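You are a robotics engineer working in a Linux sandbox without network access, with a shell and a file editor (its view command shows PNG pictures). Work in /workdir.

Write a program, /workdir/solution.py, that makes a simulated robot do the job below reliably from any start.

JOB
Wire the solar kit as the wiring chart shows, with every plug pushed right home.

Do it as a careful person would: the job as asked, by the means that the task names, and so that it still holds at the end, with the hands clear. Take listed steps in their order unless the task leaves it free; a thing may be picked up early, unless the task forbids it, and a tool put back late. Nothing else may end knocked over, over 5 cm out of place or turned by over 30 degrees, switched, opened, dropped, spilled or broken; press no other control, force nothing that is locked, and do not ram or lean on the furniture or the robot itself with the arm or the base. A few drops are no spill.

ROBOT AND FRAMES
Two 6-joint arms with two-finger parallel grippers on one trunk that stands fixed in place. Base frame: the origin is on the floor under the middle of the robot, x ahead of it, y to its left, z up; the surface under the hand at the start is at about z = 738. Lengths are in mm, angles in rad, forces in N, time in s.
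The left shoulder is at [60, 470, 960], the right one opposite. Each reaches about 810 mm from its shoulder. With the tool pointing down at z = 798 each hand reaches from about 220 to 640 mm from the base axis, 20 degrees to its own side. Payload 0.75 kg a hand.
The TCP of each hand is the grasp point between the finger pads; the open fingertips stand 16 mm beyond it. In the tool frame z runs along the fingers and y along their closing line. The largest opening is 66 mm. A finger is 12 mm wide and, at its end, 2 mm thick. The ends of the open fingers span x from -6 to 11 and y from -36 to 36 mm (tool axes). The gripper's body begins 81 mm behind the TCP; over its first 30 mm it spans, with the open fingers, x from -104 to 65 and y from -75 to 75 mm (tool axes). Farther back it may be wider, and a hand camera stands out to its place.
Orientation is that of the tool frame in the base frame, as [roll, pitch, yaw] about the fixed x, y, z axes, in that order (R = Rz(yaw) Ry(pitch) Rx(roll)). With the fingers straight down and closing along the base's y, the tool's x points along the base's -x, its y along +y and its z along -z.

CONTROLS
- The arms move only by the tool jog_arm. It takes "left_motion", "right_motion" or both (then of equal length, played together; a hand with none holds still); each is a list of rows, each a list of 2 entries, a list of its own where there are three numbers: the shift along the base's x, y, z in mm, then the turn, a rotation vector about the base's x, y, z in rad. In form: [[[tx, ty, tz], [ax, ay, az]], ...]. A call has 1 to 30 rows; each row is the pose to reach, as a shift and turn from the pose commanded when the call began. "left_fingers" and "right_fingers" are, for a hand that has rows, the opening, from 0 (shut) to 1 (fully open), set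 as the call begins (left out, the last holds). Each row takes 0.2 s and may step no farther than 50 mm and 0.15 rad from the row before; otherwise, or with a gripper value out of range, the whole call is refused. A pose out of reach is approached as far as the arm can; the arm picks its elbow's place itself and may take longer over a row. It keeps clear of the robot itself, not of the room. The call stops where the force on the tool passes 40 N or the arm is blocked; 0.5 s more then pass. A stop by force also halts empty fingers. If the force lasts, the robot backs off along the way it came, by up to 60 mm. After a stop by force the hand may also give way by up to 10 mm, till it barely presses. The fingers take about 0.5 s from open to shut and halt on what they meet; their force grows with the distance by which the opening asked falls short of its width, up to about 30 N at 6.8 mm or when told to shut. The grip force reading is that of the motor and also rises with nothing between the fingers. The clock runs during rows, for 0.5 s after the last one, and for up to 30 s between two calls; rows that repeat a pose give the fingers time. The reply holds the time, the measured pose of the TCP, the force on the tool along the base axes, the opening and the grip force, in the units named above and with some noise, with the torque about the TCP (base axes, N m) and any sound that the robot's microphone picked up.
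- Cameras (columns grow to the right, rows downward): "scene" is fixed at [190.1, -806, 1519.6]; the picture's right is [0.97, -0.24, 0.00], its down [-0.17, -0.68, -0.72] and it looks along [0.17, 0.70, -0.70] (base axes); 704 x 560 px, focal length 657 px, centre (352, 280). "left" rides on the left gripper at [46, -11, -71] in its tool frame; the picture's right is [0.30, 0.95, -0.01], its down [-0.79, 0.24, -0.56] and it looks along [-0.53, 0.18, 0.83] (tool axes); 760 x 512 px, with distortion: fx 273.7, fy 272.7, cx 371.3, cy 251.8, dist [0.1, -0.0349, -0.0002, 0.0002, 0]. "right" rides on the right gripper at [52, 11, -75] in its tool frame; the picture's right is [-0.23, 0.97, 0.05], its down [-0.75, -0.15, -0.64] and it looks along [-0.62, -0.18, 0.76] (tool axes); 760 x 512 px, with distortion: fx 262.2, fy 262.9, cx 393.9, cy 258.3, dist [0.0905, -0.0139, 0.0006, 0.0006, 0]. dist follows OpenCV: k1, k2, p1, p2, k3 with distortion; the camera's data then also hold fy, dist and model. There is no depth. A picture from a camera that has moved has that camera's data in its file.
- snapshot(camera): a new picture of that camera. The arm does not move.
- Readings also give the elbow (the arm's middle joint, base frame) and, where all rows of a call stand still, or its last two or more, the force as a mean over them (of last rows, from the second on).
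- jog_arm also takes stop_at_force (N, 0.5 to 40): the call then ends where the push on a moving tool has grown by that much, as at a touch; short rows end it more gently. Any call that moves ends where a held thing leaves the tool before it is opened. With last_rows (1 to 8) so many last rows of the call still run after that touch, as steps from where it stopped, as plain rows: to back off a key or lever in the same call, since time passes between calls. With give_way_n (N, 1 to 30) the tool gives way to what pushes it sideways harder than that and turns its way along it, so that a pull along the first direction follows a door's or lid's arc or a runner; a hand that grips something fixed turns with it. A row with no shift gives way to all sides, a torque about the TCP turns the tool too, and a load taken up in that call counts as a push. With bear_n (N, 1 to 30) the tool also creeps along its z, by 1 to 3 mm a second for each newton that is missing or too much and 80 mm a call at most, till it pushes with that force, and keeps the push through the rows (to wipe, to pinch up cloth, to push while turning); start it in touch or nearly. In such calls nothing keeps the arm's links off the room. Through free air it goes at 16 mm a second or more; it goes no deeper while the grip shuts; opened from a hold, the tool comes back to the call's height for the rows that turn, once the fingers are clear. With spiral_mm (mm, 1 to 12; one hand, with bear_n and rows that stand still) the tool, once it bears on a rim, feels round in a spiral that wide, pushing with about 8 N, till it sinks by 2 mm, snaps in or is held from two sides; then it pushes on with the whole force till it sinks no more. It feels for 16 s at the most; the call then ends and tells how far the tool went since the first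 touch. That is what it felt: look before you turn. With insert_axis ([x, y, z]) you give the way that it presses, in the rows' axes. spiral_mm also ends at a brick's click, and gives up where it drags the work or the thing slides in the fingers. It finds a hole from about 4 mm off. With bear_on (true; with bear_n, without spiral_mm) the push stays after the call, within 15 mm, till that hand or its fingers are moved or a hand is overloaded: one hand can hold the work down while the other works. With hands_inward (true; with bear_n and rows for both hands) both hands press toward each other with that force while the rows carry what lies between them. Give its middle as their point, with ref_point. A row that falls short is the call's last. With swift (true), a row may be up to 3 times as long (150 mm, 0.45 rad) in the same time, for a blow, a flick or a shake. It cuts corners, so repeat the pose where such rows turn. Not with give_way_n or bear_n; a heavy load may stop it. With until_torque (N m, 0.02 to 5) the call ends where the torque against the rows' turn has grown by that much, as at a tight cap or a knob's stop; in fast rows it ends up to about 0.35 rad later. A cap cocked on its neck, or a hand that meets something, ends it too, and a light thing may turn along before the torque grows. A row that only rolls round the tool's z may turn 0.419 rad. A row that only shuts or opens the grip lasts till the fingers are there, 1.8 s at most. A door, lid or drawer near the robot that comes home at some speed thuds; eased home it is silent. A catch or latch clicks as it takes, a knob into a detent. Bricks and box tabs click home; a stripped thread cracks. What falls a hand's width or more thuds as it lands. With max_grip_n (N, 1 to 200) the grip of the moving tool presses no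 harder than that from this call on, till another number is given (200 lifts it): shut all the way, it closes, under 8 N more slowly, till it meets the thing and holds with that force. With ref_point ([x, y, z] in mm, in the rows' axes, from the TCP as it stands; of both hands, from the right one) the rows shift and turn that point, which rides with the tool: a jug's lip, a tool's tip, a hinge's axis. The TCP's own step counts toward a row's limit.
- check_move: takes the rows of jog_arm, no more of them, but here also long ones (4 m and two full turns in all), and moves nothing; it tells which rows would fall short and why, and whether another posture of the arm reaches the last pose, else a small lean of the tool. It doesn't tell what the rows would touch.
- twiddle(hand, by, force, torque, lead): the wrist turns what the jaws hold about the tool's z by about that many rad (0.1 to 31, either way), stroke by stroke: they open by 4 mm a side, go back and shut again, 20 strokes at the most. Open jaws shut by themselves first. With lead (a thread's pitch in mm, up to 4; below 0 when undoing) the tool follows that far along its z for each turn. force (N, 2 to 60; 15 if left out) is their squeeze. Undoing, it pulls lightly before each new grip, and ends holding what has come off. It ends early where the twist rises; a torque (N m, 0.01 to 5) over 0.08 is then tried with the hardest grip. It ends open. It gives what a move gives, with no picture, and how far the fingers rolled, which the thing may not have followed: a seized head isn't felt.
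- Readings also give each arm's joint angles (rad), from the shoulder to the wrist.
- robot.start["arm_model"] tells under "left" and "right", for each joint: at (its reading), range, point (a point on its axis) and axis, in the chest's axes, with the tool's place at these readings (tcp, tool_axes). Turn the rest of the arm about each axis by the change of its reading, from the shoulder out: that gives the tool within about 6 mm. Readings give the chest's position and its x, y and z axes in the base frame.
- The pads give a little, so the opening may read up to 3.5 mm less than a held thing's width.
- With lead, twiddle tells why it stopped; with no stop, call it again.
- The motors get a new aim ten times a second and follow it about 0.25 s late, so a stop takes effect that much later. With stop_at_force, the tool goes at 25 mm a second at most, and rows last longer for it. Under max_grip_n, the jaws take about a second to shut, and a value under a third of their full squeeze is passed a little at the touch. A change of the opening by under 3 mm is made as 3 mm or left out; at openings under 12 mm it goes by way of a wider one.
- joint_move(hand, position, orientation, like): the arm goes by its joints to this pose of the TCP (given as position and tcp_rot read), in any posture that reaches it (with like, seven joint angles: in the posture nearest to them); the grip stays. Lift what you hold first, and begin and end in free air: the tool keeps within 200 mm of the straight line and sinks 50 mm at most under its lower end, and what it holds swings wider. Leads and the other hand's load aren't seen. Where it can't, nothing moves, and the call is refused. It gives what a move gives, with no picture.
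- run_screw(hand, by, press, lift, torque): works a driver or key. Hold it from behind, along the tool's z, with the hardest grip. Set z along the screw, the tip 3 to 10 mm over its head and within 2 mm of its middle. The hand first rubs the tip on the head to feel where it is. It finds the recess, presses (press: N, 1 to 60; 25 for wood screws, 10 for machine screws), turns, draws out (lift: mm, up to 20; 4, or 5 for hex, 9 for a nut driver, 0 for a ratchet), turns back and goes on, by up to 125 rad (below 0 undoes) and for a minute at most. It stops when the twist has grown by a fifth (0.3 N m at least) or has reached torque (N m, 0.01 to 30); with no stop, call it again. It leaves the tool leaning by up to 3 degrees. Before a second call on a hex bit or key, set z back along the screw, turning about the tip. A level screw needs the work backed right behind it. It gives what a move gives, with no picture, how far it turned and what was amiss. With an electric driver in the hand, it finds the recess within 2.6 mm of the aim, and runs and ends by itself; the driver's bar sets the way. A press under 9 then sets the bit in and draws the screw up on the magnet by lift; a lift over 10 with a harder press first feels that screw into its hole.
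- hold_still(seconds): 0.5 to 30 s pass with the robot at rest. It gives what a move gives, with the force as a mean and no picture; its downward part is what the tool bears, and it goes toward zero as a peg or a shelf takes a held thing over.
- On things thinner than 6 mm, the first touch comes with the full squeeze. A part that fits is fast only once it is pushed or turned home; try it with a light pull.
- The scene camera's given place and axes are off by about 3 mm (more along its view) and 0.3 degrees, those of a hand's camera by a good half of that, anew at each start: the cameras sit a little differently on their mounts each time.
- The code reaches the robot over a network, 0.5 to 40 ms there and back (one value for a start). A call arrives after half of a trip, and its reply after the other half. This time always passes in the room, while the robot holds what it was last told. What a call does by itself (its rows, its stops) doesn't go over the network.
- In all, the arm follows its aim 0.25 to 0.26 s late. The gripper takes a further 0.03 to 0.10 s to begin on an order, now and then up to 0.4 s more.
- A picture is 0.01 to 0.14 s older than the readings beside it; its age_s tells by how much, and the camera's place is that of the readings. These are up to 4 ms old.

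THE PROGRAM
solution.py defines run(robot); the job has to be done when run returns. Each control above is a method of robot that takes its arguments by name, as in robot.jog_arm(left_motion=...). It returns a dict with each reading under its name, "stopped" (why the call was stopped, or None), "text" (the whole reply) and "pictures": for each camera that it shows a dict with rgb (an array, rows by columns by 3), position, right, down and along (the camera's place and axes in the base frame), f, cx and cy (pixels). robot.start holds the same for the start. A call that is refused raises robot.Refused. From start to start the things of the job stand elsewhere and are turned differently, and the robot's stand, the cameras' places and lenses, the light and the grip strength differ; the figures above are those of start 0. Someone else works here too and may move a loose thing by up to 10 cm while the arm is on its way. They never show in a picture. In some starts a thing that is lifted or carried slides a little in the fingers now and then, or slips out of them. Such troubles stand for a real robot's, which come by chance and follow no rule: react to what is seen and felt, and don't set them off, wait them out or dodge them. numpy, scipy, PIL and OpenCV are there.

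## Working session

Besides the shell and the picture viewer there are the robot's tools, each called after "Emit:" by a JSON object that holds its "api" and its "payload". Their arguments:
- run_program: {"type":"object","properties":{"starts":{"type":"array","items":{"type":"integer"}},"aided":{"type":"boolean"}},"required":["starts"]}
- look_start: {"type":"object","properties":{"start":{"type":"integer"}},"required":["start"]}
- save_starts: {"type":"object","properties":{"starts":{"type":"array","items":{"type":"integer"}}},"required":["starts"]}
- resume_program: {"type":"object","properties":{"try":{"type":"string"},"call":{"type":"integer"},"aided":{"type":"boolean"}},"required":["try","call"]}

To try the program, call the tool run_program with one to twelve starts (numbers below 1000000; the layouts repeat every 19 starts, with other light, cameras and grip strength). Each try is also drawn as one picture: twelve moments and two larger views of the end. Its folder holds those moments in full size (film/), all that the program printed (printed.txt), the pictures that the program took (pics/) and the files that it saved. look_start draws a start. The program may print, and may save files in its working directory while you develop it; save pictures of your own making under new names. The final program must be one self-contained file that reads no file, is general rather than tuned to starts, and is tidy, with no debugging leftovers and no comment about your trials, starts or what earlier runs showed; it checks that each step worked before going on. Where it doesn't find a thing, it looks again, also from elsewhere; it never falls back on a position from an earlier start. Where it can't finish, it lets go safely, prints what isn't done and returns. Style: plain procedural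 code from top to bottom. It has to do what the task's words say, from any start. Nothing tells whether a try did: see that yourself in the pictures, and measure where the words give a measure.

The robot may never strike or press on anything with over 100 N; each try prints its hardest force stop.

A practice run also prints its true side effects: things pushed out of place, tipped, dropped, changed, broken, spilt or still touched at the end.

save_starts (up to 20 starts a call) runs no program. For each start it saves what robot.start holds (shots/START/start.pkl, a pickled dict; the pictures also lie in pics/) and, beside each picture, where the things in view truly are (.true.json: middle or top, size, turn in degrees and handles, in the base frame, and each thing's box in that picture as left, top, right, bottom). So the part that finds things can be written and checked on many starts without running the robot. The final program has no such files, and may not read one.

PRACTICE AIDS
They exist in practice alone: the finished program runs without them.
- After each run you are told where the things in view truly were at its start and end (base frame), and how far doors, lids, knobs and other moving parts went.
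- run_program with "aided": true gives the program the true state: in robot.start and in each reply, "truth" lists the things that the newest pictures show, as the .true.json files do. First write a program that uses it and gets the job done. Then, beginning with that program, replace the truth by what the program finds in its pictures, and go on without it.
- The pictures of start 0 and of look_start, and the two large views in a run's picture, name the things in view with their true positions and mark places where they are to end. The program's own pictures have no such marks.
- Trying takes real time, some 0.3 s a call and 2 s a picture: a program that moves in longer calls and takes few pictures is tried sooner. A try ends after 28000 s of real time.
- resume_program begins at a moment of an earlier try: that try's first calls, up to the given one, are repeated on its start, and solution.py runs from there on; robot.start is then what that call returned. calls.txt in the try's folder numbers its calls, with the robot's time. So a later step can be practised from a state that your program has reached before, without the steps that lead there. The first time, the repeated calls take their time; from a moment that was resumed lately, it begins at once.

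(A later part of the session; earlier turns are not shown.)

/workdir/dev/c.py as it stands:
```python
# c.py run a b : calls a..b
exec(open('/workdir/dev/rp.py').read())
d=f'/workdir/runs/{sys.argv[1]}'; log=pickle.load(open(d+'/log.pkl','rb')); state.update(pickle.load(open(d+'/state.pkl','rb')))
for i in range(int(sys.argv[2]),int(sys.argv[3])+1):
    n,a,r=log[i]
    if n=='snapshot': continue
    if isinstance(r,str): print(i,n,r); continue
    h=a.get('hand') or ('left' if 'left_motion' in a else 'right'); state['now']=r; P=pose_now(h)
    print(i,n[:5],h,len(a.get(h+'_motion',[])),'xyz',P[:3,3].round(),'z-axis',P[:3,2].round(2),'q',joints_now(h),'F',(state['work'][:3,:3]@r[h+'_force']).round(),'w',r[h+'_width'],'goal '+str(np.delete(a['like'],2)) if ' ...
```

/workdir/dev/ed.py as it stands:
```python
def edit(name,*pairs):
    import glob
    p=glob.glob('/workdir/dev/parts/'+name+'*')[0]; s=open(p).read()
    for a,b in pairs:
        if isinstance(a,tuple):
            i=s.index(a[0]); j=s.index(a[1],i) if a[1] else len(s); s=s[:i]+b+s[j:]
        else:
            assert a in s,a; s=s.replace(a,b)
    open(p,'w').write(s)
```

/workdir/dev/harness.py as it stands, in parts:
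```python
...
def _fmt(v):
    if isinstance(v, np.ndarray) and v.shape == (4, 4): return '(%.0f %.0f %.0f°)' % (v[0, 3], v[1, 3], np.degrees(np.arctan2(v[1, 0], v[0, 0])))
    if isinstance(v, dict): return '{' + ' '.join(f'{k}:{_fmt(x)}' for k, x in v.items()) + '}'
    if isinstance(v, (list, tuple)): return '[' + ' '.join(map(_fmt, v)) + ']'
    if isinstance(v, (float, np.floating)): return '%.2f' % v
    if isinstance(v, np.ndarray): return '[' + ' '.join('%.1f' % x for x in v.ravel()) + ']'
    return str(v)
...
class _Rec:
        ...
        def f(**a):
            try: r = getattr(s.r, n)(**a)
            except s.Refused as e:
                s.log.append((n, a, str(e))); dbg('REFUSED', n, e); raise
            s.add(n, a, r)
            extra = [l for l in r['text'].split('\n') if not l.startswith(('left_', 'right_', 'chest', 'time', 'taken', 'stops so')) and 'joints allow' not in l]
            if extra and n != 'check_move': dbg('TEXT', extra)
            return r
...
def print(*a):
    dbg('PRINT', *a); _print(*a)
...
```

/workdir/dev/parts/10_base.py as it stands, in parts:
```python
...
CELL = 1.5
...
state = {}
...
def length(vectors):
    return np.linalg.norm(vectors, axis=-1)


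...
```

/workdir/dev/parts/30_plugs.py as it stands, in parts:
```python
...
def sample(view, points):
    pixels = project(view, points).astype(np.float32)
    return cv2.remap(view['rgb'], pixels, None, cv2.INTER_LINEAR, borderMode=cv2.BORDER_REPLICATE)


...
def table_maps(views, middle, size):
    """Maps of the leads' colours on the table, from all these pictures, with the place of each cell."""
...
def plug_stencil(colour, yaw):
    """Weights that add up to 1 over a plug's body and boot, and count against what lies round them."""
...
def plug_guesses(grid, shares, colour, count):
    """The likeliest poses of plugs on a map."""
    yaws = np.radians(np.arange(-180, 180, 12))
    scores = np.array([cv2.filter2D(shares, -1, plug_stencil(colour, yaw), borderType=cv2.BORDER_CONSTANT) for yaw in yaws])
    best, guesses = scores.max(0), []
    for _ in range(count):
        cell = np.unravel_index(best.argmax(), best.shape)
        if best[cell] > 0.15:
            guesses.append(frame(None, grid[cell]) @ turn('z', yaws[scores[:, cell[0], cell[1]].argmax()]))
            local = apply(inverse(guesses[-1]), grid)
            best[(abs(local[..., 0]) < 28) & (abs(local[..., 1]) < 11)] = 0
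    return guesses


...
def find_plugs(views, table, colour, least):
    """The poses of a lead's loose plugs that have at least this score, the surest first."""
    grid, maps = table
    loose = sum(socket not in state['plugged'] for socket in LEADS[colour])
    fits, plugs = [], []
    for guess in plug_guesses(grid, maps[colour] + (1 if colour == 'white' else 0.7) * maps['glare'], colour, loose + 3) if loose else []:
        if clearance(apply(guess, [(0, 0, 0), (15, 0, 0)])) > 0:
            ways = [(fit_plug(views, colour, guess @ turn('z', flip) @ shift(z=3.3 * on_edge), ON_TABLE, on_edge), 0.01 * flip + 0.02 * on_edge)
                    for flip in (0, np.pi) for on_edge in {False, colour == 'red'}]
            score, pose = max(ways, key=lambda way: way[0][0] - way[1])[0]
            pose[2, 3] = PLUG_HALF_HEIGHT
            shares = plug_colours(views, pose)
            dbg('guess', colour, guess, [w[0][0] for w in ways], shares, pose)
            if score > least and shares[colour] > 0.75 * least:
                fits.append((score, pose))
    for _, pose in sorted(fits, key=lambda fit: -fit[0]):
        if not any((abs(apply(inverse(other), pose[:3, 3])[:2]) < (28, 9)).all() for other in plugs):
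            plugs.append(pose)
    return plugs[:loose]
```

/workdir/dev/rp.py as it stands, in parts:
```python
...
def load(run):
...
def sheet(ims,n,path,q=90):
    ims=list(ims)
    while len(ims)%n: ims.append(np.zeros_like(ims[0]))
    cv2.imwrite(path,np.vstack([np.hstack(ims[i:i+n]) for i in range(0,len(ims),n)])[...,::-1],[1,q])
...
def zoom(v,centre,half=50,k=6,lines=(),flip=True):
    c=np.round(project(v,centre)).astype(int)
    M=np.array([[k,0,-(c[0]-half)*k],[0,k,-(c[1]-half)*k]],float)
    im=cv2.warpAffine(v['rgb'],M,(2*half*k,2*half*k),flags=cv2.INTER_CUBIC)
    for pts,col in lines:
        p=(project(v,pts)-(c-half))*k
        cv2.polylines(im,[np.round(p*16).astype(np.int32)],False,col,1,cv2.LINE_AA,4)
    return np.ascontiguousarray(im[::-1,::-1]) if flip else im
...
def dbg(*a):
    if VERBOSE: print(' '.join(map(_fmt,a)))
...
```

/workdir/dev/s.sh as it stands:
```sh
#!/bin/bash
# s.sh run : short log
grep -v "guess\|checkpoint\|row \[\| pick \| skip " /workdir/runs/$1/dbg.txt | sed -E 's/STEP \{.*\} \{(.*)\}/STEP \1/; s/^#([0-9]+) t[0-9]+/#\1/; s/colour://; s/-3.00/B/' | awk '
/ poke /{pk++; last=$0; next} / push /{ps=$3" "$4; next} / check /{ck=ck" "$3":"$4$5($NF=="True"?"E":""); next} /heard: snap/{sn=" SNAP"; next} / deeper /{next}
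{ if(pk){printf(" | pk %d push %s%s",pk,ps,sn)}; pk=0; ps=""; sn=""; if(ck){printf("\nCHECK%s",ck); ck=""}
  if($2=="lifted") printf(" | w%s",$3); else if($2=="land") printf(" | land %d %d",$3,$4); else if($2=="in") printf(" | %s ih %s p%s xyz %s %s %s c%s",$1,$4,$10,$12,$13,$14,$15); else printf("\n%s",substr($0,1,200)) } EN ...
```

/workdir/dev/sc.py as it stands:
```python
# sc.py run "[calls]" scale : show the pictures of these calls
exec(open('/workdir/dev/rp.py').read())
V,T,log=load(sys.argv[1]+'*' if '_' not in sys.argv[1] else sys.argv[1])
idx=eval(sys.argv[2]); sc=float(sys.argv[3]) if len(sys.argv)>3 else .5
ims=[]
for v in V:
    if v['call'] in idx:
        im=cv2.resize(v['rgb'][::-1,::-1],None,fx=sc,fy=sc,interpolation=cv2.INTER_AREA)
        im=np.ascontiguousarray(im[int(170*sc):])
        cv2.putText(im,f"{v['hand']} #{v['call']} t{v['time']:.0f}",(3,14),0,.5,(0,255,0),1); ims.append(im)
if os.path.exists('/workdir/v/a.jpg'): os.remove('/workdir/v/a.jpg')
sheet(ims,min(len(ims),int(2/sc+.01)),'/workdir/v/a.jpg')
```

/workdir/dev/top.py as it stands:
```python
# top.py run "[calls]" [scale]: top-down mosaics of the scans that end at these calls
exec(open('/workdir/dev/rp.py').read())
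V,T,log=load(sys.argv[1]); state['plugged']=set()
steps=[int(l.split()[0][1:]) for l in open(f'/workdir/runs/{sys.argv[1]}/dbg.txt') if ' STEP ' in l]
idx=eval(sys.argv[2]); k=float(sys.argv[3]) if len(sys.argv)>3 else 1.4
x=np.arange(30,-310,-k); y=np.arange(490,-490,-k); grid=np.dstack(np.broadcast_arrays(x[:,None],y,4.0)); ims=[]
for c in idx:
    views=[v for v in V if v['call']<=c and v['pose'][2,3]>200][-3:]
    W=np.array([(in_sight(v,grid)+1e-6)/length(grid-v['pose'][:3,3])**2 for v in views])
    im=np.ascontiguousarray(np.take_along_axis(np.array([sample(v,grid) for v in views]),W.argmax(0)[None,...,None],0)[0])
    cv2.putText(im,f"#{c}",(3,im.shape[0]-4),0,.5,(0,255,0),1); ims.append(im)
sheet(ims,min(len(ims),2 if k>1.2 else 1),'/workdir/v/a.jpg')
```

View /workdir/v/a.jpg

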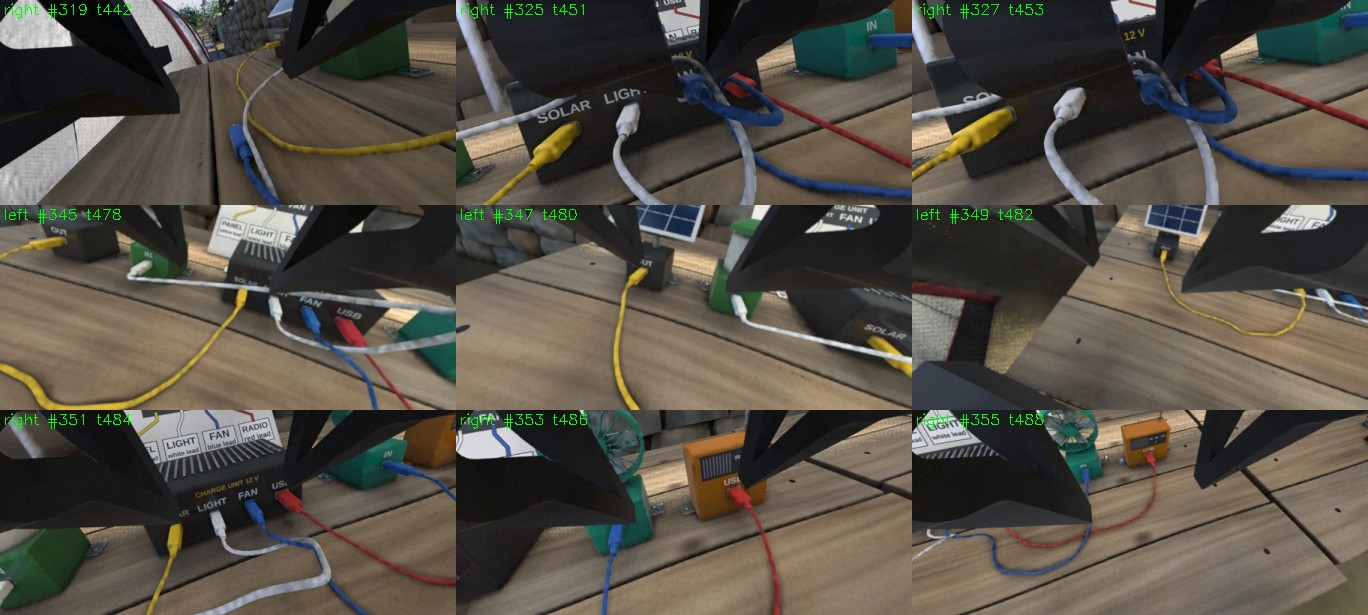

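```bash
cd /workdir && python3 dev/c.py 022_start4 266 298; python3 dev/top.py 022_start4 "[65,127,205,265,282,317]" 1.45; ls runs/022_start4/pics/*scene.png
```

```text
266 joint left 0 xyz [-129.  307.   78.] z-axis [ 0.71  0.02 -0.7 ] q [ 0.92  0.33  2.35  1.46 -0.68 -0.74] F [0. 1. 1.] w 65.8 
268 jog_a left 4 xyz [-96. 308.  36.] z-axis [ 0.71  0.01 -0.71] q [ 0.81  0.5   2.28  1.23 -0.63 -0.61] F [-0.  1.  2.] w 26.7 
269 jog_a left 3 xyz [-96. 309.  18.] z-axis [ 0.71  0.01 -0.71] q [ 0.81  0.56  2.27  1.15 -0.65 -0.53] F [-1.  1.  2.] w 26.7 
270 jog_a left 2 xyz [-95. 309.  18.] z-axis [ 0.71  0.   -0.7 ] q [ 0.81  0.56  2.27  1.14 -0.65 -0.51] F [ 1.  0. -0.] w 11.9 
271 jog_a left 4 xyz [-125.  310.   73.] z-axis [ 0.71  0.01 -0.71] q [ 0.89  0.34  2.36  1.41 -0.65 -0.74] F [ 2. -1. -3.] w 11.9 
272 jog_a left 23 xyz [-193.  100.  191.] z-axis [ 0.36 -0.69 -0.63] q [ 1.01  0.18  2.07  1.   -0.01 -0.32] F [-0.  1.  0.] w 11.9 
273 jog_a left 17 xyz [-197.  -26.   92.] z-axis [ 0.72 -0.03 -0.7 ] q [ 1.35  1.01  0.92 -0.92  1.16  1.62] F [-0.  5.  1.] w 11.9 
274 jog_a left 5 xyz [-171.  -27.   31.] z-axis [ 0.72 -0.03 -0.69] q [ 1.31  1.16  0.85 -0.96  1.09  1.66] F [-2.  4.  2.] w 11.9 
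275 jog_a left 2 xyz [-171.  -27.   31.] z-axis [ 0.73 -0.03 -0.69] q [ 1.31  1.16  0.84 -0.96  1.09  1.66] F [-1.  5.  2.] w 25.8 
276 jog_a left 4 xyz [-200.  -33.   96.] z-axis [ 0.74 -0.05 -0.68] q [ 1.36  1.02  0.91 -0.95  1.16  1.64] F [ 1. -5. -1.] w 25.8 
277 jog_a left 2 xyz [-200.  -33.   95.] z-axis [ 0.74 -0.05 -0.67] q [ 1.36  1.02  0.91 -0.95  1.16  1.64] F [ 0. -5. -1.] w 65.8 
278 joint left 0 xyz [-215.  111.  266.] z-axis [ 0.05  0.01 -1.  ] q [ 1.07  0.43  1.16 -0.11  1.52  1.03] F [ 1. -4.  0.] w 65.8 
280 joint left 0 xyz [-213.  432.  270.] z-axis [ 0.05  0.   -1.  ] q [ 0.41 -0.38  2.13 -0.07  1.34  0.38] F [ 2. -2.  0.] w 65.8 
283 joint right 0 xyz [-208.  -24.   76.] z-axis [ 0.69 -0.15 -0.71] q [ 1.28  0.63  1.74 -1.02  0.95  2.11] F [-0. -1.  1.] w 65.8 
285 jog_a right 4 xyz [-180.  -24.   35.] z-axis [ 0.69 -0.17 -0.71] q [ 1.22  0.75  1.67 -1.07  0.9   2.14] F [-1. -1.  1.] w 22.3 
286 jog_a right 3 xyz [-178.  -26.   18.] z-axis [ 0.69 -0.17 -0.71] q [ 1.21  0.79  1.66 -1.1   0.88  2.18] F [-1. -2.  1.] w 22.3 
287 jog_a right 2 xyz [-177.  -26.   18.] z-axis [ 0.69 -0.17 -0.71] q [ 1.21  0.79  1.66 -1.1   0.88  2.18] F [-1. -2.  1.] w 11.9 
288 jog_a right 4 xyz [-207.  -20.   72.] z-axis [ 0.69 -0.16 -0.71] q [ 1.28  0.65  1.71 -1.    0.96  2.12] F [ 1.  2. -1.] w 11.9 
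289 jog_a right 14 xyz [-125.  144.  283.] z-axis [ 0.45  0.66 -0.6 ] q [ 1.03  0.53  1.2  -0.01  0.47 -0.  ] F [ 0.  1. -1.] w 11.9 
290 jog_a right 9 xyz [-123.  150.  524.] z-axis [ 0.56  0.82 -0.12] q [ 1.04  0.43  0.89  0.01  0.37 -0.01] F [ 1.  1. -1.] w 11.9 
291 jog_a right 7 xyz [-109.  -39.  513.] z-axis [ 0.6   0.55 -0.58] q [ 0.82  0.11  1.06 -0.01  1.01 -0.01] F [1. 2. 0.] w 11.9 
293 jog_a right 7 xyz [-214.  -74.  337.] z-axis [ 0.53  0.61 -0.58] q [ 0.92 -0.26  2.08 -0.02  0.36  0.01] F [1. 2. 0.] w 11.9 
295 jog_a right 13 xyz [ -83. -136.   80.] z-axis [ 0.68  0.22 -0.7 ] q [ 0.74  0.45  2.09  1.07 -0.32 -0.73] F [-2. -1.  2.] w 11.9 
297 jog_a right 7 xyz [ -67. -248.   80.] z-axis [ 0.71  0.   -0.7 ] q [ 0.55  0.38  2.21  1.11 -0.4  -0.73] F [-1. -1.  1.] w 11.9 
298 jog_a right 4 xyz [ -53. -250.   60.] z-axis [ 0.71  0.   -0.71] q [ 0.52  0.47  2.16  1.02 -0.4  -0.66] F [-1. -1.  0.] w 11.9 
runs/022_start4/pics/000_scene.png
runs/022_start4/pics/090_scene.png
runs/022_start4/pics/092_scene.png
runs/022_start4/pics/180_scene.png
runs/022_start4/pics/182_scene.png
runs/022_start4/pics/330_scene.png
runs/022_start4/pics/332_scene.png
```

View /workdir/v/a.jpg

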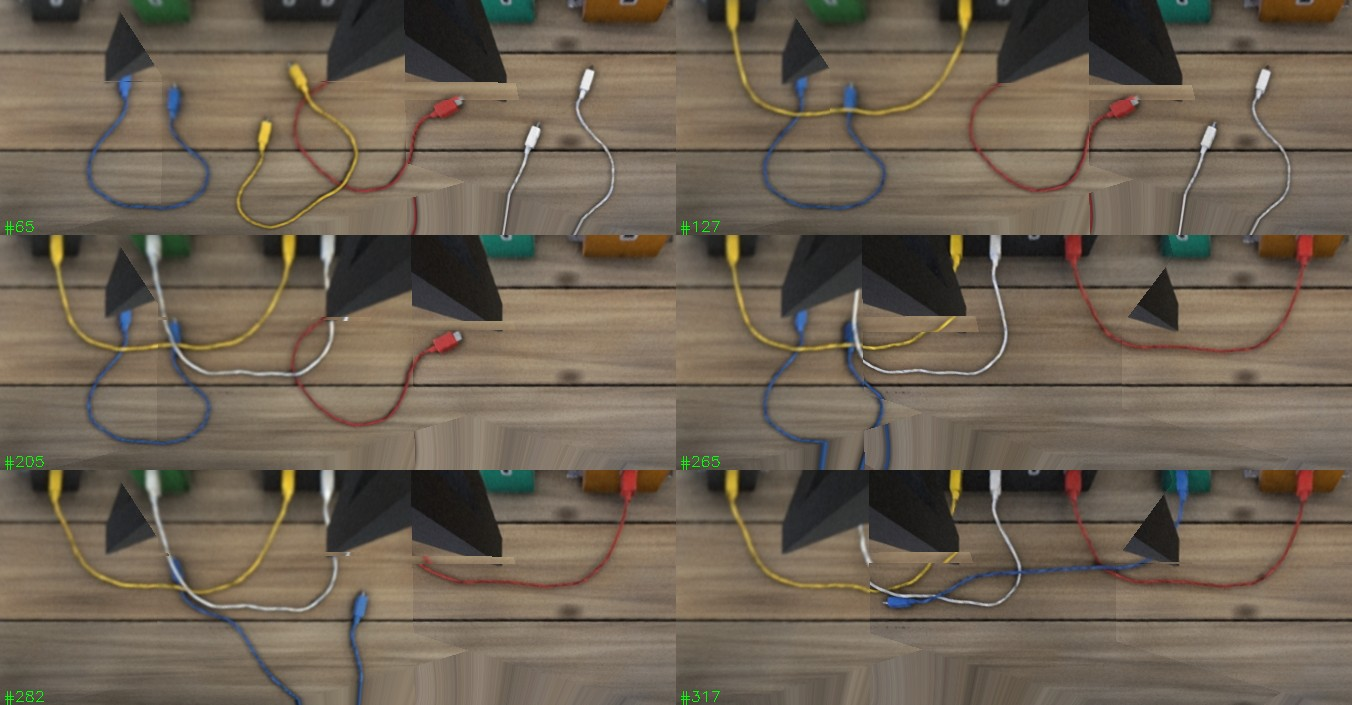

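```bash
cd /workdir && python3 -c "
import cv2,numpy as np,glob
fs=sorted(glob.glob('runs/022_start4/pics/*scene.png'))[1:]
ims=[cv2.imread(f)[:430,100:560] for f in fs]
cv2.imwrite('v/a.jpg',np.vstack([np.hstack(ims[0::2]),np.hstack(ims[1::2])]))"; for r in 022_start0 022_start9; do dev/s.sh $r; done
```

```text
#65 STEP yellow plug:(-106 175 42°) grip:[left 45 B 0]
#67 PRINT Trying again: the plug is not there
#79 STEP yellow plug:(-72 97 47°) grip:[left 35 B -0.40] | w13.10 | land -180 100 | #95 ih [0.82 p1.1 xyz 0.8 0.3 -0.1] c0.98 | pk 3 push 17 [8.7 SNAP
#135 STEP 
#135 PRINT Trying again: no yellow plug to take
#148 STEP yellow plug:(-226 206 155°) grip:[left 45 B 0]
#151 PRINT Trying again: the plug is not there
CHECK 0:0.88[-2.5 2:0.23[2.8E 1:0.30[1.1E 3:0.33[3.9E 7:0.36[1.9E 5:0.29[3.5E 6:0.30[-3.6E 4:0.23[3.3E
#184 STEP yellow plug:(-172 191 -13°) grip:[right 20 B 0.40]
#186 PRINT Trying again: out of reach
#199 STEP yellow plug:(-121 169 -30°) grip:[left 45 B 0] | w13.10 | #209 ih [0.75 p2.5 xyz -0.1 0.3 0.1] c0.72 | pk 2 push 17 [8.9 SNAP
#228 STEP white plug:(-62 -266 -20°) grip:[right 45 B 0] spot:(-160 0 -57°) | w13.10
#244 STEP white plug:(-153 3 -57°) grip:[left 45 B 0] | w12.00 | land -160 80 | #260 ih [0.64 p-1.1 xyz -1.8 0.5 0.9] c0.82 | pk 2 push 20 [10.1 SNAP
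#279 STEP white plug:(-144 125 6°) grip:[right 35 B 0] | w13.10 | #289 ih [0.67 p-15.3 xyz -2.3 -1.0 2.6] c1.00 | pk 2 push 17 [9.3 SNAP
#308 STEP red plug:(-101 -72 7°) grip:[right 45 B 0] | w18.00 | #319 ih [0.72 p0.8 xyz 0.0 -0.1 0.7] c0.90 | pk 2 push 17 [9.6 SNAP
#337 STEP red plug:(-42 -424 -38°) grip:[right 50 B 0.40]
#339 PRINT Trying again: the plug is not there
#352 STEP red plug:(-77 -107 56°) grip:[right 45 B 0] | w18.00 | #362 ih [0.82 p0.7 xyz -0.6 0.5 0.5] c0.82 | pk 7 push 13 [8.6 SNAP
#401 STEP blue plug:(-74 329 -1°) grip:[left 45 B 0] spot:(-120 60 0°) | w13.10
#418 STEP blue plug:(-118 58 -11°) grip:[right 45 B 0] | w13.10 | land -180 -60 | #435 ih [0.61 p1.7 xyz -0.1 -0.4 0.2] c0.93 | pk 2 push 13 [8.7 SNAP
#452 STEP blue plug:(-159 -53 43°) grip:[right 45 B 0] | w13.10 | #462 ih [0.80 p-0.7 xyz 0.8 -0.2 -0.1] c0.89 | pk 10 push 20 [9.8 SNAP
CHECK 0:0.88[-2.5 2:0.90[-0.9 1:0.83[0.4 3:0.85[0.0 7:0.83[-0.6 5:0.87[-0.7 6:0.66[-1.3 4:0.85[1.1
#516 PRINT All eight plugs are home.

#65 STEP yellow plug:(-132 137 44°) grip:[left 45 B 0] | w13.10 | land -200 140 | #81 ih [0.74 p-0.3 xyz 0.6 0.0 0.7] c1.00 | pk 2 push 13 [9.4 SNAP
#98 STEP yellow plug:(-96 122 -58°) grip:[left 45 B 0] | w13.10 | #108 ih [0.70 p-1.2 xyz 0.5 0.8 -0.3] c0.99 | pk 2 push 13 [9.0 SNAP
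#126 STEP white plug:(-52 -317 -5°) grip:[right 45 B 0] spot:(-160 -60 0°) | w13.10
#142 STEP white plug:(-163 -64 9°) grip:[left 45 B -0.40] | w13.10 | land -100 60 | #158 ih [0.54 p-0.7 xyz -0.5 0.8 0.0] c1.00 | pk 2 push 17 [8.4 SNAP
#177 STEP white plug:(-106 149 -6°) grip:[left 45 B 0] | w13.10 | #187 ih [0.54 p-0.6 xyz -0.1 0.1 0.3] c1.00 | pk 2 push 13 [10.0 SNAP
#204 STEP red plug:(-145 -127 -35°) grip:[right 45 B 0] | w18.00 | #215 ih [0.64 p0.7 xyz 0.1 -0.4 0.8] c1.00 | pk 2 push 13 [8.6 SNAP
#232 STEP red plug:(-89 -65 74°) grip:[right 45 B 0] | w18.00 | #242 ih [0.66 p-0.1 xyz -0.2 -0.3 1.0] c1.00 | pk 2 push 17 [9.7 SNAP
#260 STEP blue plug:(-58 341 44°) grip:[left 10 -23.00 0.40] spot:(-160 -20 0°) | w6.80
#276 STEP blue plug:(-159 -29 -32°) grip:[right 45 B 0] | w13.10 | land -160 -80 | #293 ih [0.57 p8.6 xyz 0.5 -0.3 2.1] c0.99 | pk 2 push 13 [8.6 SNAP
#311 STEP blue plug:(-171 -116 8°) grip:[right 45 B 0] | w13.10 | #321 ih [0.67 p0.2 xyz -0.6 -0.2 0.8] c0.99 | pk 2 push 17 [9.8 SNAP
CHECK 0:0.94[-0.3 2:0.91[-0.4 1:0.82[-0.5 3:0.81[0.1 7:0.73[-1.2 5:0.83[0.9 6:0.65[0.1 4:0.86[1.6
#350 PRINT All eight plugs are home.
```

View /workdir/v/a.jpg

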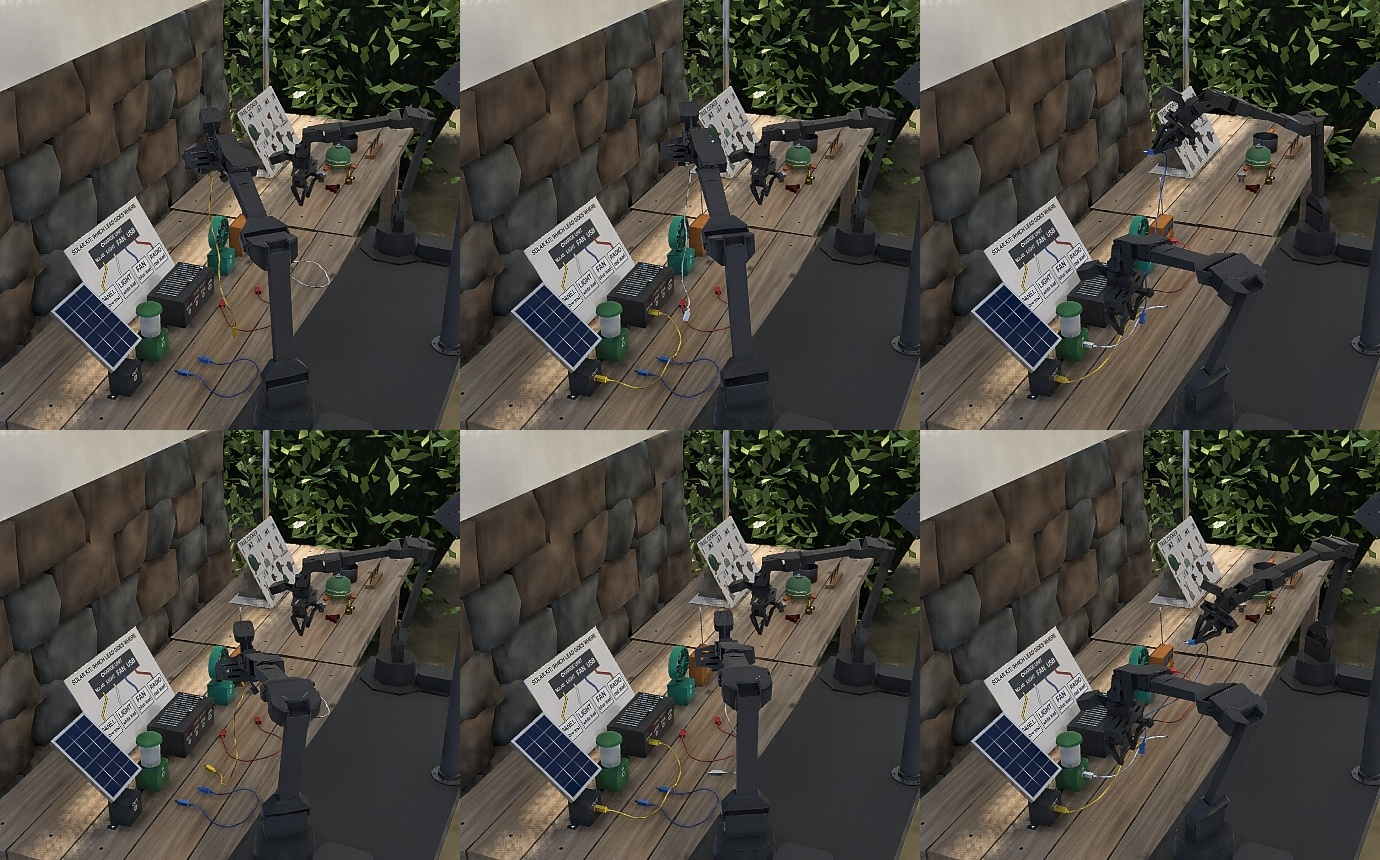

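```bash
cd /workdir && grep -E "^#(65|67|135|148|150|151) .*guess" runs/022_start0/dbg.txt | cut -c1-170; python3 dev/sc.py 022_start0 "[61,63,67,81,114,116,150,151,186,201]" 0.6
```

```text
#65 t88 guess yellow (-72 98 -156°) [0.72 0.79] {blue:0.00 red:0.01 yellow:0.98 white:0.00} (-72 97 45°)
#65 t88 guess yellow (-168 142 12°) [0.52 0.53] {blue:0.00 red:0.02 yellow:0.80 white:0.00} (-171 141 4°)
#65 t88 guess yellow (-195 132 0°) [0.55 0.55] {blue:0.00 red:0.00 yellow:0.82 white:0.00} (-200 132 5°)
#65 t88 guess yellow (-228 16 132°) [0.52 0.53] {blue:0.00 red:0.00 yellow:0.72 white:0.00} (-230 20 128°)
#65 t88 guess yellow (-102 177 48°) [0.71 0.69] {blue:0.00 red:0.01 yellow:0.77 white:0.13} (-106 175 42°)
#67 t92 guess yellow (-102 180 48°) [0.81 0.67] {blue:0.00 red:0.09 yellow:0.35 white:0.42} (-107 175 44°)
#67 t92 guess yellow (-119 156 -120°) [0.36 0.49] {blue:0.00 red:0.10 yellow:0.53 white:0.26} (-117 165 45°)
#67 t92 guess yellow (-83 185 12°) [0.32 0.26] {blue:0.00 red:0.00 yellow:0.30 white:0.58} (-93 183 24°)
#67 t92 guess yellow (-83 201 48°) [0.31 0.30] {blue:0.00 red:0.00 yellow:0.15 white:0.65} (-88 198 61°)
#67 t92 guess yellow (-140 147 -144°) [0.44 0.41] {blue:0.00 red:0.01 yellow:0.60 white:0.17} (-138 151 -148°)
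#135 t180 guess yellow (-200 201 0°) [0.55 0.53] {blue:0.00 red:0.00 yellow:0.64 white:0.00} (-201 200 -1°)
#135 t180 guess yellow (-32 400 12°) [0.52 0.48] {blue:0.00 red:0.01 yellow:0.67 white:0.02} (-33 400 9°)
#135 t180 guess yellow (-234 291 48°) [0.51 0.47] {blue:0.00 red:0.00 yellow:0.61 white:0.00} (-235 290 47°)
#135 t180 guess yellow (-171 190 -12°) [0.48 0.43] {blue:0.00 red:0.02 yellow:0.88 white:0.00} (-174 191 -12°)
#148 t196 guess yellow (-200 201 0°) [0.58 0.55] {blue:0.00 red:0.02 yellow:0.66 white:0.00} (-201 200 -2°)
#148 t196 guess yellow (-171 190 -12°) [0.51 0.50] {blue:0.00 red:0.04 yellow:0.90 white:0.00} (-170 191 -15°)
#148 t196 guess yellow (-234 291 48°) [0.54 0.50] {blue:0.00 red:0.00 yellow:0.66 white:0.00} (-233 293 46°)
#148 t196 guess yellow (-230 207 156°) [0.61 0.59] {blue:0.00 red:0.00 yellow:0.80 white:0.00} (-226 206 155°)
#151 t205 guess yellow (-252 255 96°) [0.47 0.43] {blue:0.00 red:0.00 yellow:0.33 white:0.00} (-244 251 83°)
#151 t205 guess yellow (-186 193 -12°) [0.40 0.46] {blue:0.00 red:0.00 yellow:0.57 white:0.01} (-192 192 179°)
#151 t205 guess yellow (-240 220 -60°) [0.39 0.39] {blue:0.00 red:0.00 yellow:0.38 white:0.00} (-234 219 -56°)
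#151 t205 guess yellow (-216 202 -24°) [0.40 0.38] {blue:0.00 red:0.00 yellow:0.68 white:0.00} (-210 202 -12°)
```

View /workdir/v/a.jpg

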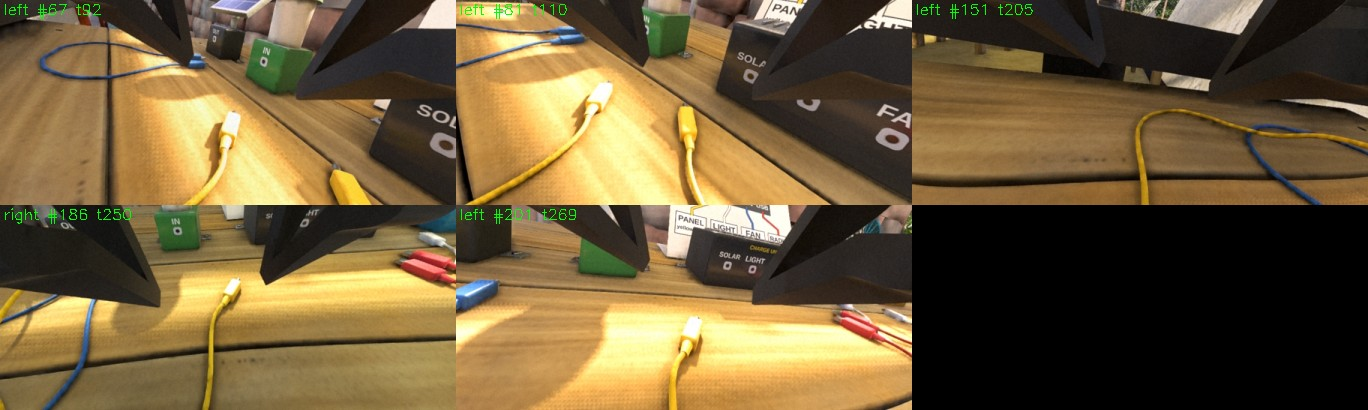

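```bash
cd /workdir && cat > dev/t33.py <<'E'
exec(open('/workdir/dev/rp.py').read())
V,T,log=load('022_start0'); state['plugged']={0}
vs=[v for v in V if 110<v['call']<=135 and v['hand']=='left']
P=np.array([-121,169,5.7])
print([v['call'] for v in vs])
ims=[zoom(v,P,35,4) for v in vs[:4]]
row=[]
for v in vs[:4]:
    grid,maps=table_maps([v],(-121,169),(105,105))
    m=np.dstack([maps['yellow'],maps['glare'],maps['white']])[::-1,::-1]
    row.append(cv2.resize((m*255).astype(np.uint8),(280,280),interpolation=cv2.INTER_NEAREST))
    print(sample(v,np.array([[P+(0,0,5),P+(-22,12,0),P+(10,20,-5),P+(-10,-20,-5)]])).tolist())
sheet(ims+row,4,'/workdir/v/a.jpg')
E
python3 dev/t33.py
```

```text
[113, 115, 119, 121, 125, 127, 131, 133]
[[[251, 251, 250], [254, 233, 93], [254, 255, 174], [251, 239, 137]]]
[[[251, 253, 236], [247, 230, 121], [253, 251, 172], [254, 234, 143]]]
[[[247, 247, 237], [241, 214, 82], [247, 242, 159], [247, 221, 127]]]
[[[248, 192, 97], [247, 191, 95], [250, 224, 116], [247, 191, 95]]]
```

View /workdir/v/a.jpg

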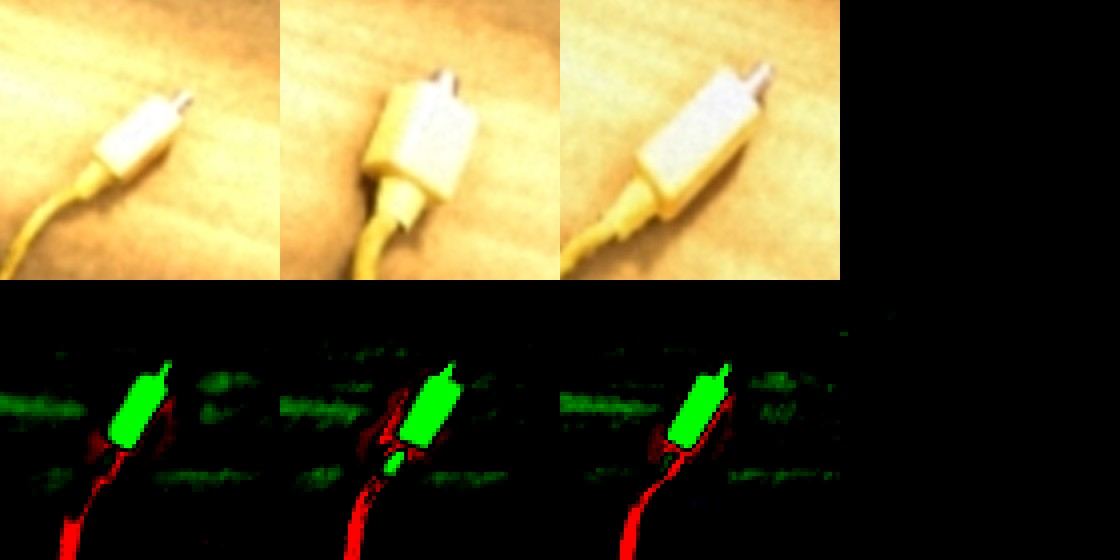

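```bash
cd /workdir && cat > dev/t33.py <<'E'
exec(open('/workdir/dev/rp.py').read())
V,T,log=load('022_start0'); state['plugged']={0}
ims=[]
for a,b in ((112,117),(112,135)):
    vs=[v for v in V if a<v['call']<=b]
    grid,maps=table_maps(vs,(-155,0),(350,1140))
    sh=maps['yellow']+.7*maps['glare']
    yaws = np.radians(np.arange(-180, 180, 12))
    sc = np.array([cv2.filter2D(sh, -1, plug_stencil('yellow', yaw), borderType=cv2.BORDER_CONSTANT) for yaw in yaws]).max(0)
    for g in plug_guesses(grid,sh,'yellow',7):
        c=np.round((g[:2,3]-grid[0,0,:2])/CELL).astype(int); print(_fmt(g),sc[c[0],c[1]].round(2),end='; ')
    print()
    m=np.dstack([maps['yellow'],maps['glare'],maps['white']])[::-1,::-1]
    ims.append(cv2.resize((m*255).astype(np.uint8),None,fx=1.6,fy=1.6))
sheet(ims,1,'/workdir/v/a.jpg')
E
python3 dev/t33.py
```

```text
(-48 396 -156°) 0.5; (-198 201 0°) 0.49; (-234 208 -48°) 0.47; (-234 291 48°) 0.46; (-170 196 0°) 0.45; (-252 240 108°) 0.43; (-24 411 24°) 0.43; 
(-200 201 0°) 0.49; (-32 400 12°) 0.48; (-234 291 48°) 0.47; (-171 190 -12°) 0.45; (-234 208 -48°) 0.44; (-118 498 -84°) 0.44; (-302 84 -84°) 0.43; 
```

View /workdir/v/a.jpg

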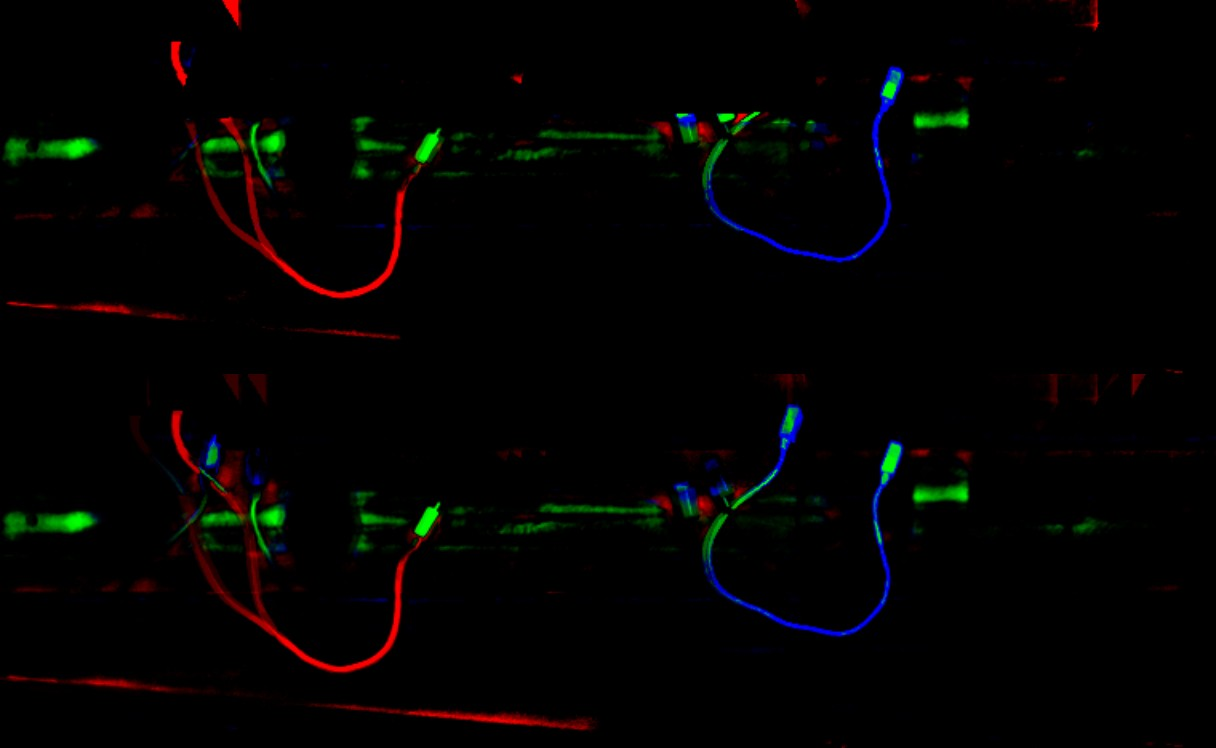

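```bash
cd /workdir && grep -l "faces.pkl" dev/t*.py; grep -l "gt2.pkl" dev/t*.py; cat dev/t30.py; cat dev/t32.py; ls runs | tr '\n' ' '; du -sh runs; df -h /workdir | tail -1
```

```text
dev/t29.py
dev/t30.py
dev/t23.py
dev/t24.py
dev/t28.py
exec(open('/workdir/dev/rp.py').read())
D=pickle.load(open('/workdir/dev/faces.pkl','rb'))
def sh(rgb,area,top):
    red,green,blue=np.moveaxis(np.log(rgb+8.),-1,0)
    S={'blue':ramp(blue-red,.2,.4),'red':ramp(red-green,.35,.55),'yellow':ramp(green-blue,.35,.75)*ramp(red-green,.55,.35),
       'white':ramp(green-blue,.4,.25)*ramp(red-green,.3,.18)*ramp(blue-red,.3,.15)}
    w=area*[top,1,1,1,1]
    return {k:x.mean(1)@w/w.sum() for k,x in S.items()}
for top in (.2,.1,.05):
    bad=[];own=[]
    for r,i,c,s,rgb,area,far in D:
        S=sh(rgb,area,top); own.append(S[c])
        if max(S,key=S.get)!=c: bad.append((r[9:],i,c,s,area[1:].max(),S))
    print(top,len(D),len(bad),np.percentile(own,[0,1,5,50]))
for b in bad: print(_fmt(b))
exec(open('/workdir/dev/rp.py').read())
k=2.0; ims=[]
x=np.arange(10,-380,-k); y=np.arange(520,-520,-k); grid=np.dstack(np.broadcast_arrays(x[:,None],y,3.0))
for r in SURVEYS:
    V,T,log=load(r); state['plugged']=set()
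    move_work_frame(shift(y=state['sockets'][:,1].mean()),V)
    views=[v for v in V if v['pose'][2,3]>200]
    W=np.array([(in_sight(v,grid)+1e-6)/length(grid-v['pose'][:3,3])**2 for v in views])
    im=np.ascontiguousarray(np.take_along_axis(np.array([sample(v,grid) for v in views]),W.argmax(0)[None,...,None],0)[0])
    im[W.max(0)<1e-9]=0
    cv2.putText(im,r[9:],(3,im.shape[0]-4),0,.6,(0,255,0),2); ims.append(im)
sheet(ims,3,'/workdir/v/a.jpg')
003_start0 004_start0 005_start0 005_start2 005_start9 006_start0 006_start2 007_start0 007_start2 008_start0 008_start10 008_start13 008_start18 008_start2 008_start7 009_start1 009_start11 009_start12 009_start14 009_start16 009_start17 009_start3 009_start4 009_start5 009_start6 009_start8 009_start9 010_start0 011_start0 012_start0 013_start0 014_start0 015_start0 017_start0 018_start0 019_start0 019_start1 020_start1 021_start0 021_start1 021_start2 022_start0 022_start4 022_start9 1.8G	runs
/dev/vda        252G  3.3G   78G   4% /
```

```bash
cd /workdir && cat > dev/reg.py <<'E'
# reg.py GLOB : does the first scan and the close look find the plug that was later lifted?
exec(open('/workdir/dev/rp.py').read())
import re
if len(sys.argv)>2: exec(open(sys.argv[2]).read())
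n=bad=0
for d in sorted(glob.glob('/workdir/runs/'+sys.argv[1])):
    run=os.path.basename(d); V,T,log=load(run); pts=pickle.load(open(d+'/points.pkl','rb')); pend=[]
    for l in open(d+'/dbg.txt'):
        w=l.split(); 
        if len(w)<3 or w[0][0]!='#': continue
        c=int(w[0][1:])
        if w[2]=='checkpoint': cp=c
        if w[2]=='check': cp2=c
        if w[2]=='STEP':
            pend.append((cp,c)); m=re.search(r'colour:(\w+)',l); colour=m and m.group(1)
        if w[2]=='pick': P=[float(x) for x in re.search(r'\((\S+) (\S+) (\S+)°',l).groups()]; pc=c
        if w[2]=='lifted':
            if float(w[3])>5:
                state['plugged']=pts[cp]['plugged']
                sets=[[v for v in V if a<v['call']<=b and v['pose'][2,3]>250][:3] for a,b in pend]+[[v for v in V if v['call']==pc]]
                for vs in sets:
                    close=len(vs)==1
                    table=table_maps(vs,P[:2],(130,130)) if close else table_maps(vs,(-155,0),(350,1140))
                    F=find_plugs(vs,table,colour,.6 if close else .65); n+=1
                    ok=[length(f[:2,3]-P[:2])<10 and np.cos(np.arctan2(f[1,0],f[0,0])-np.radians(P[2]))>.9 for f in F]
                    if not any(ok): bad+=1; print(run,vs[-1]['call'],'close' if close else 'far',colour,P,_fmt(F),flush=True)
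            pend=[]
print(bad,'of',n)
E
time python3 dev/reg.py '02[12]_*'
```

```text
021_start0 107 far white [-161.0, 242.0, 73.0] []
021_start0 208 close red [-93.0, -25.0, -20.0] []
021_start0 382 close red [-66.0, -134.0, -34.0] [(-67 -133 141°)]
021_start1 111 close white [-17.0, -272.0, -44.0] []
022_start0 117 far yellow [-121.0, 170.0, -29.0] []
022_start0 142 far yellow [-121.0, 170.0, -29.0] []
022_start0 167 far yellow [-121.0, 170.0, -29.0] []
022_start0 193 far yellow [-121.0, 170.0, -29.0] []
022_start0 337 far red [-76.0, -106.0, 57.0] [(-42 -424 -38°)]
022_start0 346 far red [-76.0, -106.0, 57.0] [(-46 -421 -41°)]
022_start0 395 far blue [-73.0, 329.0, -2.0] []
022_start0 403 close blue [-73.0, 329.0, -2.0] [(-60 373 -10°)]
12 of 144
real	2m14.549s
user	2m12.206s
sys	0m2.113s
```

```bash
cd /workdir && python3 - <<'E'
exec(open('dev/ed.py').read())
edit('30',('''    """The likeliest poses of plugs on a map."""
''','''    """The likeliest poses of plugs on a map. What is as thin as a cable counts half."""
    shares = (shares + cv2.morphologyEx(shares, cv2.MORPH_OPEN, cv2.getStructuringElement(cv2.MORPH_ELLIPSE, (7, 7)))) / 2
'''),('loose + 3','loose + 4'),('best[cell] > 0.15','best[cell] > 0.1'))
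E
cat > dev/rz.py <<'E'
# rz.py "[(run,call,colour,x,y,close)]": zooms and fits
exec(open('/workdir/dev/rp.py').read())
ims=[]; cur=None
for run,call,colour,x,y,close in eval(sys.argv[1]):
    if run!=cur: V,T,log=load(run); pts=pickle.load(open(f'/workdir/runs/{run}/points.pkl','rb')); cur=run
    state['plugged']=pts[max(k for k in pts if k<call)]['plugged']
    vs=[v for v in V if v['call']<=call][-(1 if close else 3):]
    table=table_maps(vs,(x,y),(130,130)) if close else table_maps(vs,(-155,0),(350,1140))
    L=[]
    def dbg(*a):
        if length(a[2][:2,3]-(x,y))<30: print(' '.join(map(_fmt,a[2:])))
    print(run,call,colour,_fmt(find_plugs(vs,table,colour,.6)))
    P=np.array([x,y,5.7]); vs=sorted(vs,key=lambda v:length(v['pose'][:3,3]-P))
    _,maps=table_maps(vs,(x,y),(105,105))
    m=cv2.resize((np.dstack([maps[colour],maps['glare'],sum(maps.values())-maps[colour]-maps['glare']]).clip(0,1)[::-1,::-1]*255).astype(np.uint8),(210,210))
    ims.append(np.hstack([zoom(vs[0],P,35,3),zoom(vs[min(1,len(vs)-1)],P,35,3),m]))
sheet(ims,2,'/workdir/v/a.jpg')
E
python3 dev/rz.py "[('021_start0',107,'white',-161,242,0),('021_start0',208,'red',-93,-25,1),('021_start0',382,'red',-66,-134,1),('021_start1',111,'white',-17,-272,1),('022_start0',117,'yellow',-121,170,0),('022_start0',337,'red',-76,-106,0),('022_start0',337,'red',-42,-424,0),('022_start0',395,'blue',-73,329,0),('022_start0',403,'blue',-73,329,1)]"
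```

```text
021_start0 107 white []
(-80 -32 48°) [0.38 0.43 0.44 0.45] {blue:0.00 red:0.59 yellow:0.07 white:0.28} (-83 -28 70°)
(-104 -40 108°) [0.42 0.46 0.43 0.46] {blue:0.00 red:0.59 yellow:0.31 white:0.00} (-105 -44 98°)
021_start0 208 red []
(-50 -145 -36°) [0.60 0.54 0.53 0.54] {blue:0.00 red:0.92 yellow:0.03 white:0.00} (-58 -141 -47°)
(-72 -127 132°) [0.42 0.66 0.42 0.66] {blue:0.00 red:0.75 yellow:0.06 white:0.08} (-67 -132 141°)
(-54 -156 -60°) [0.37 0.41 0.37 0.37] {blue:0.00 red:0.78 yellow:0.12 white:0.00} (-57 -145 -53°)
(-77 -139 168°) [0.33 0.59 0.39 0.44] {blue:0.00 red:0.71 yellow:0.09 white:0.06} (-68 -134 150°)
021_start0 382 red [(-67 -132 141°)]
(-34 -258 144°) [0.43 0.46] {blue:0.00 red:0.00 yellow:0.01 white:0.69} (-28 -261 -45°)
(-6 -294 -72°) [0.30 0.24] {blue:0.00 red:0.00 yellow:0.05 white:0.63} (-7 -284 -63°)
(-30 -247 108°) [0.35 0.31] {blue:0.00 red:0.00 yellow:0.00 white:0.80} (-32 -247 130°)
021_start1 111 white []
(-123 172 144°) [0.66 0.67] {blue:0.00 red:0.01 yellow:0.70 white:0.12} (-122 170 147°)
022_start0 117 yellow [(-122 170 147°)]
022_start0 337 red [(-42 -424 -38°)]
(-34 -422 -24°) [0.51 0.65 0.45 0.54] {blue:0.00 red:0.62 yellow:0.16 white:0.00} (-42 -424 -38°)
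022_start0 337 red [(-42 -424 -38°)]
022_start0 395 blue []
(-88 332 0°) [0.61 0.55] {blue:0.33 red:0.00 yellow:0.11 white:0.16} (-87 330 -3°)
022_start0 403 blue [(-60 373 -10°)]
```

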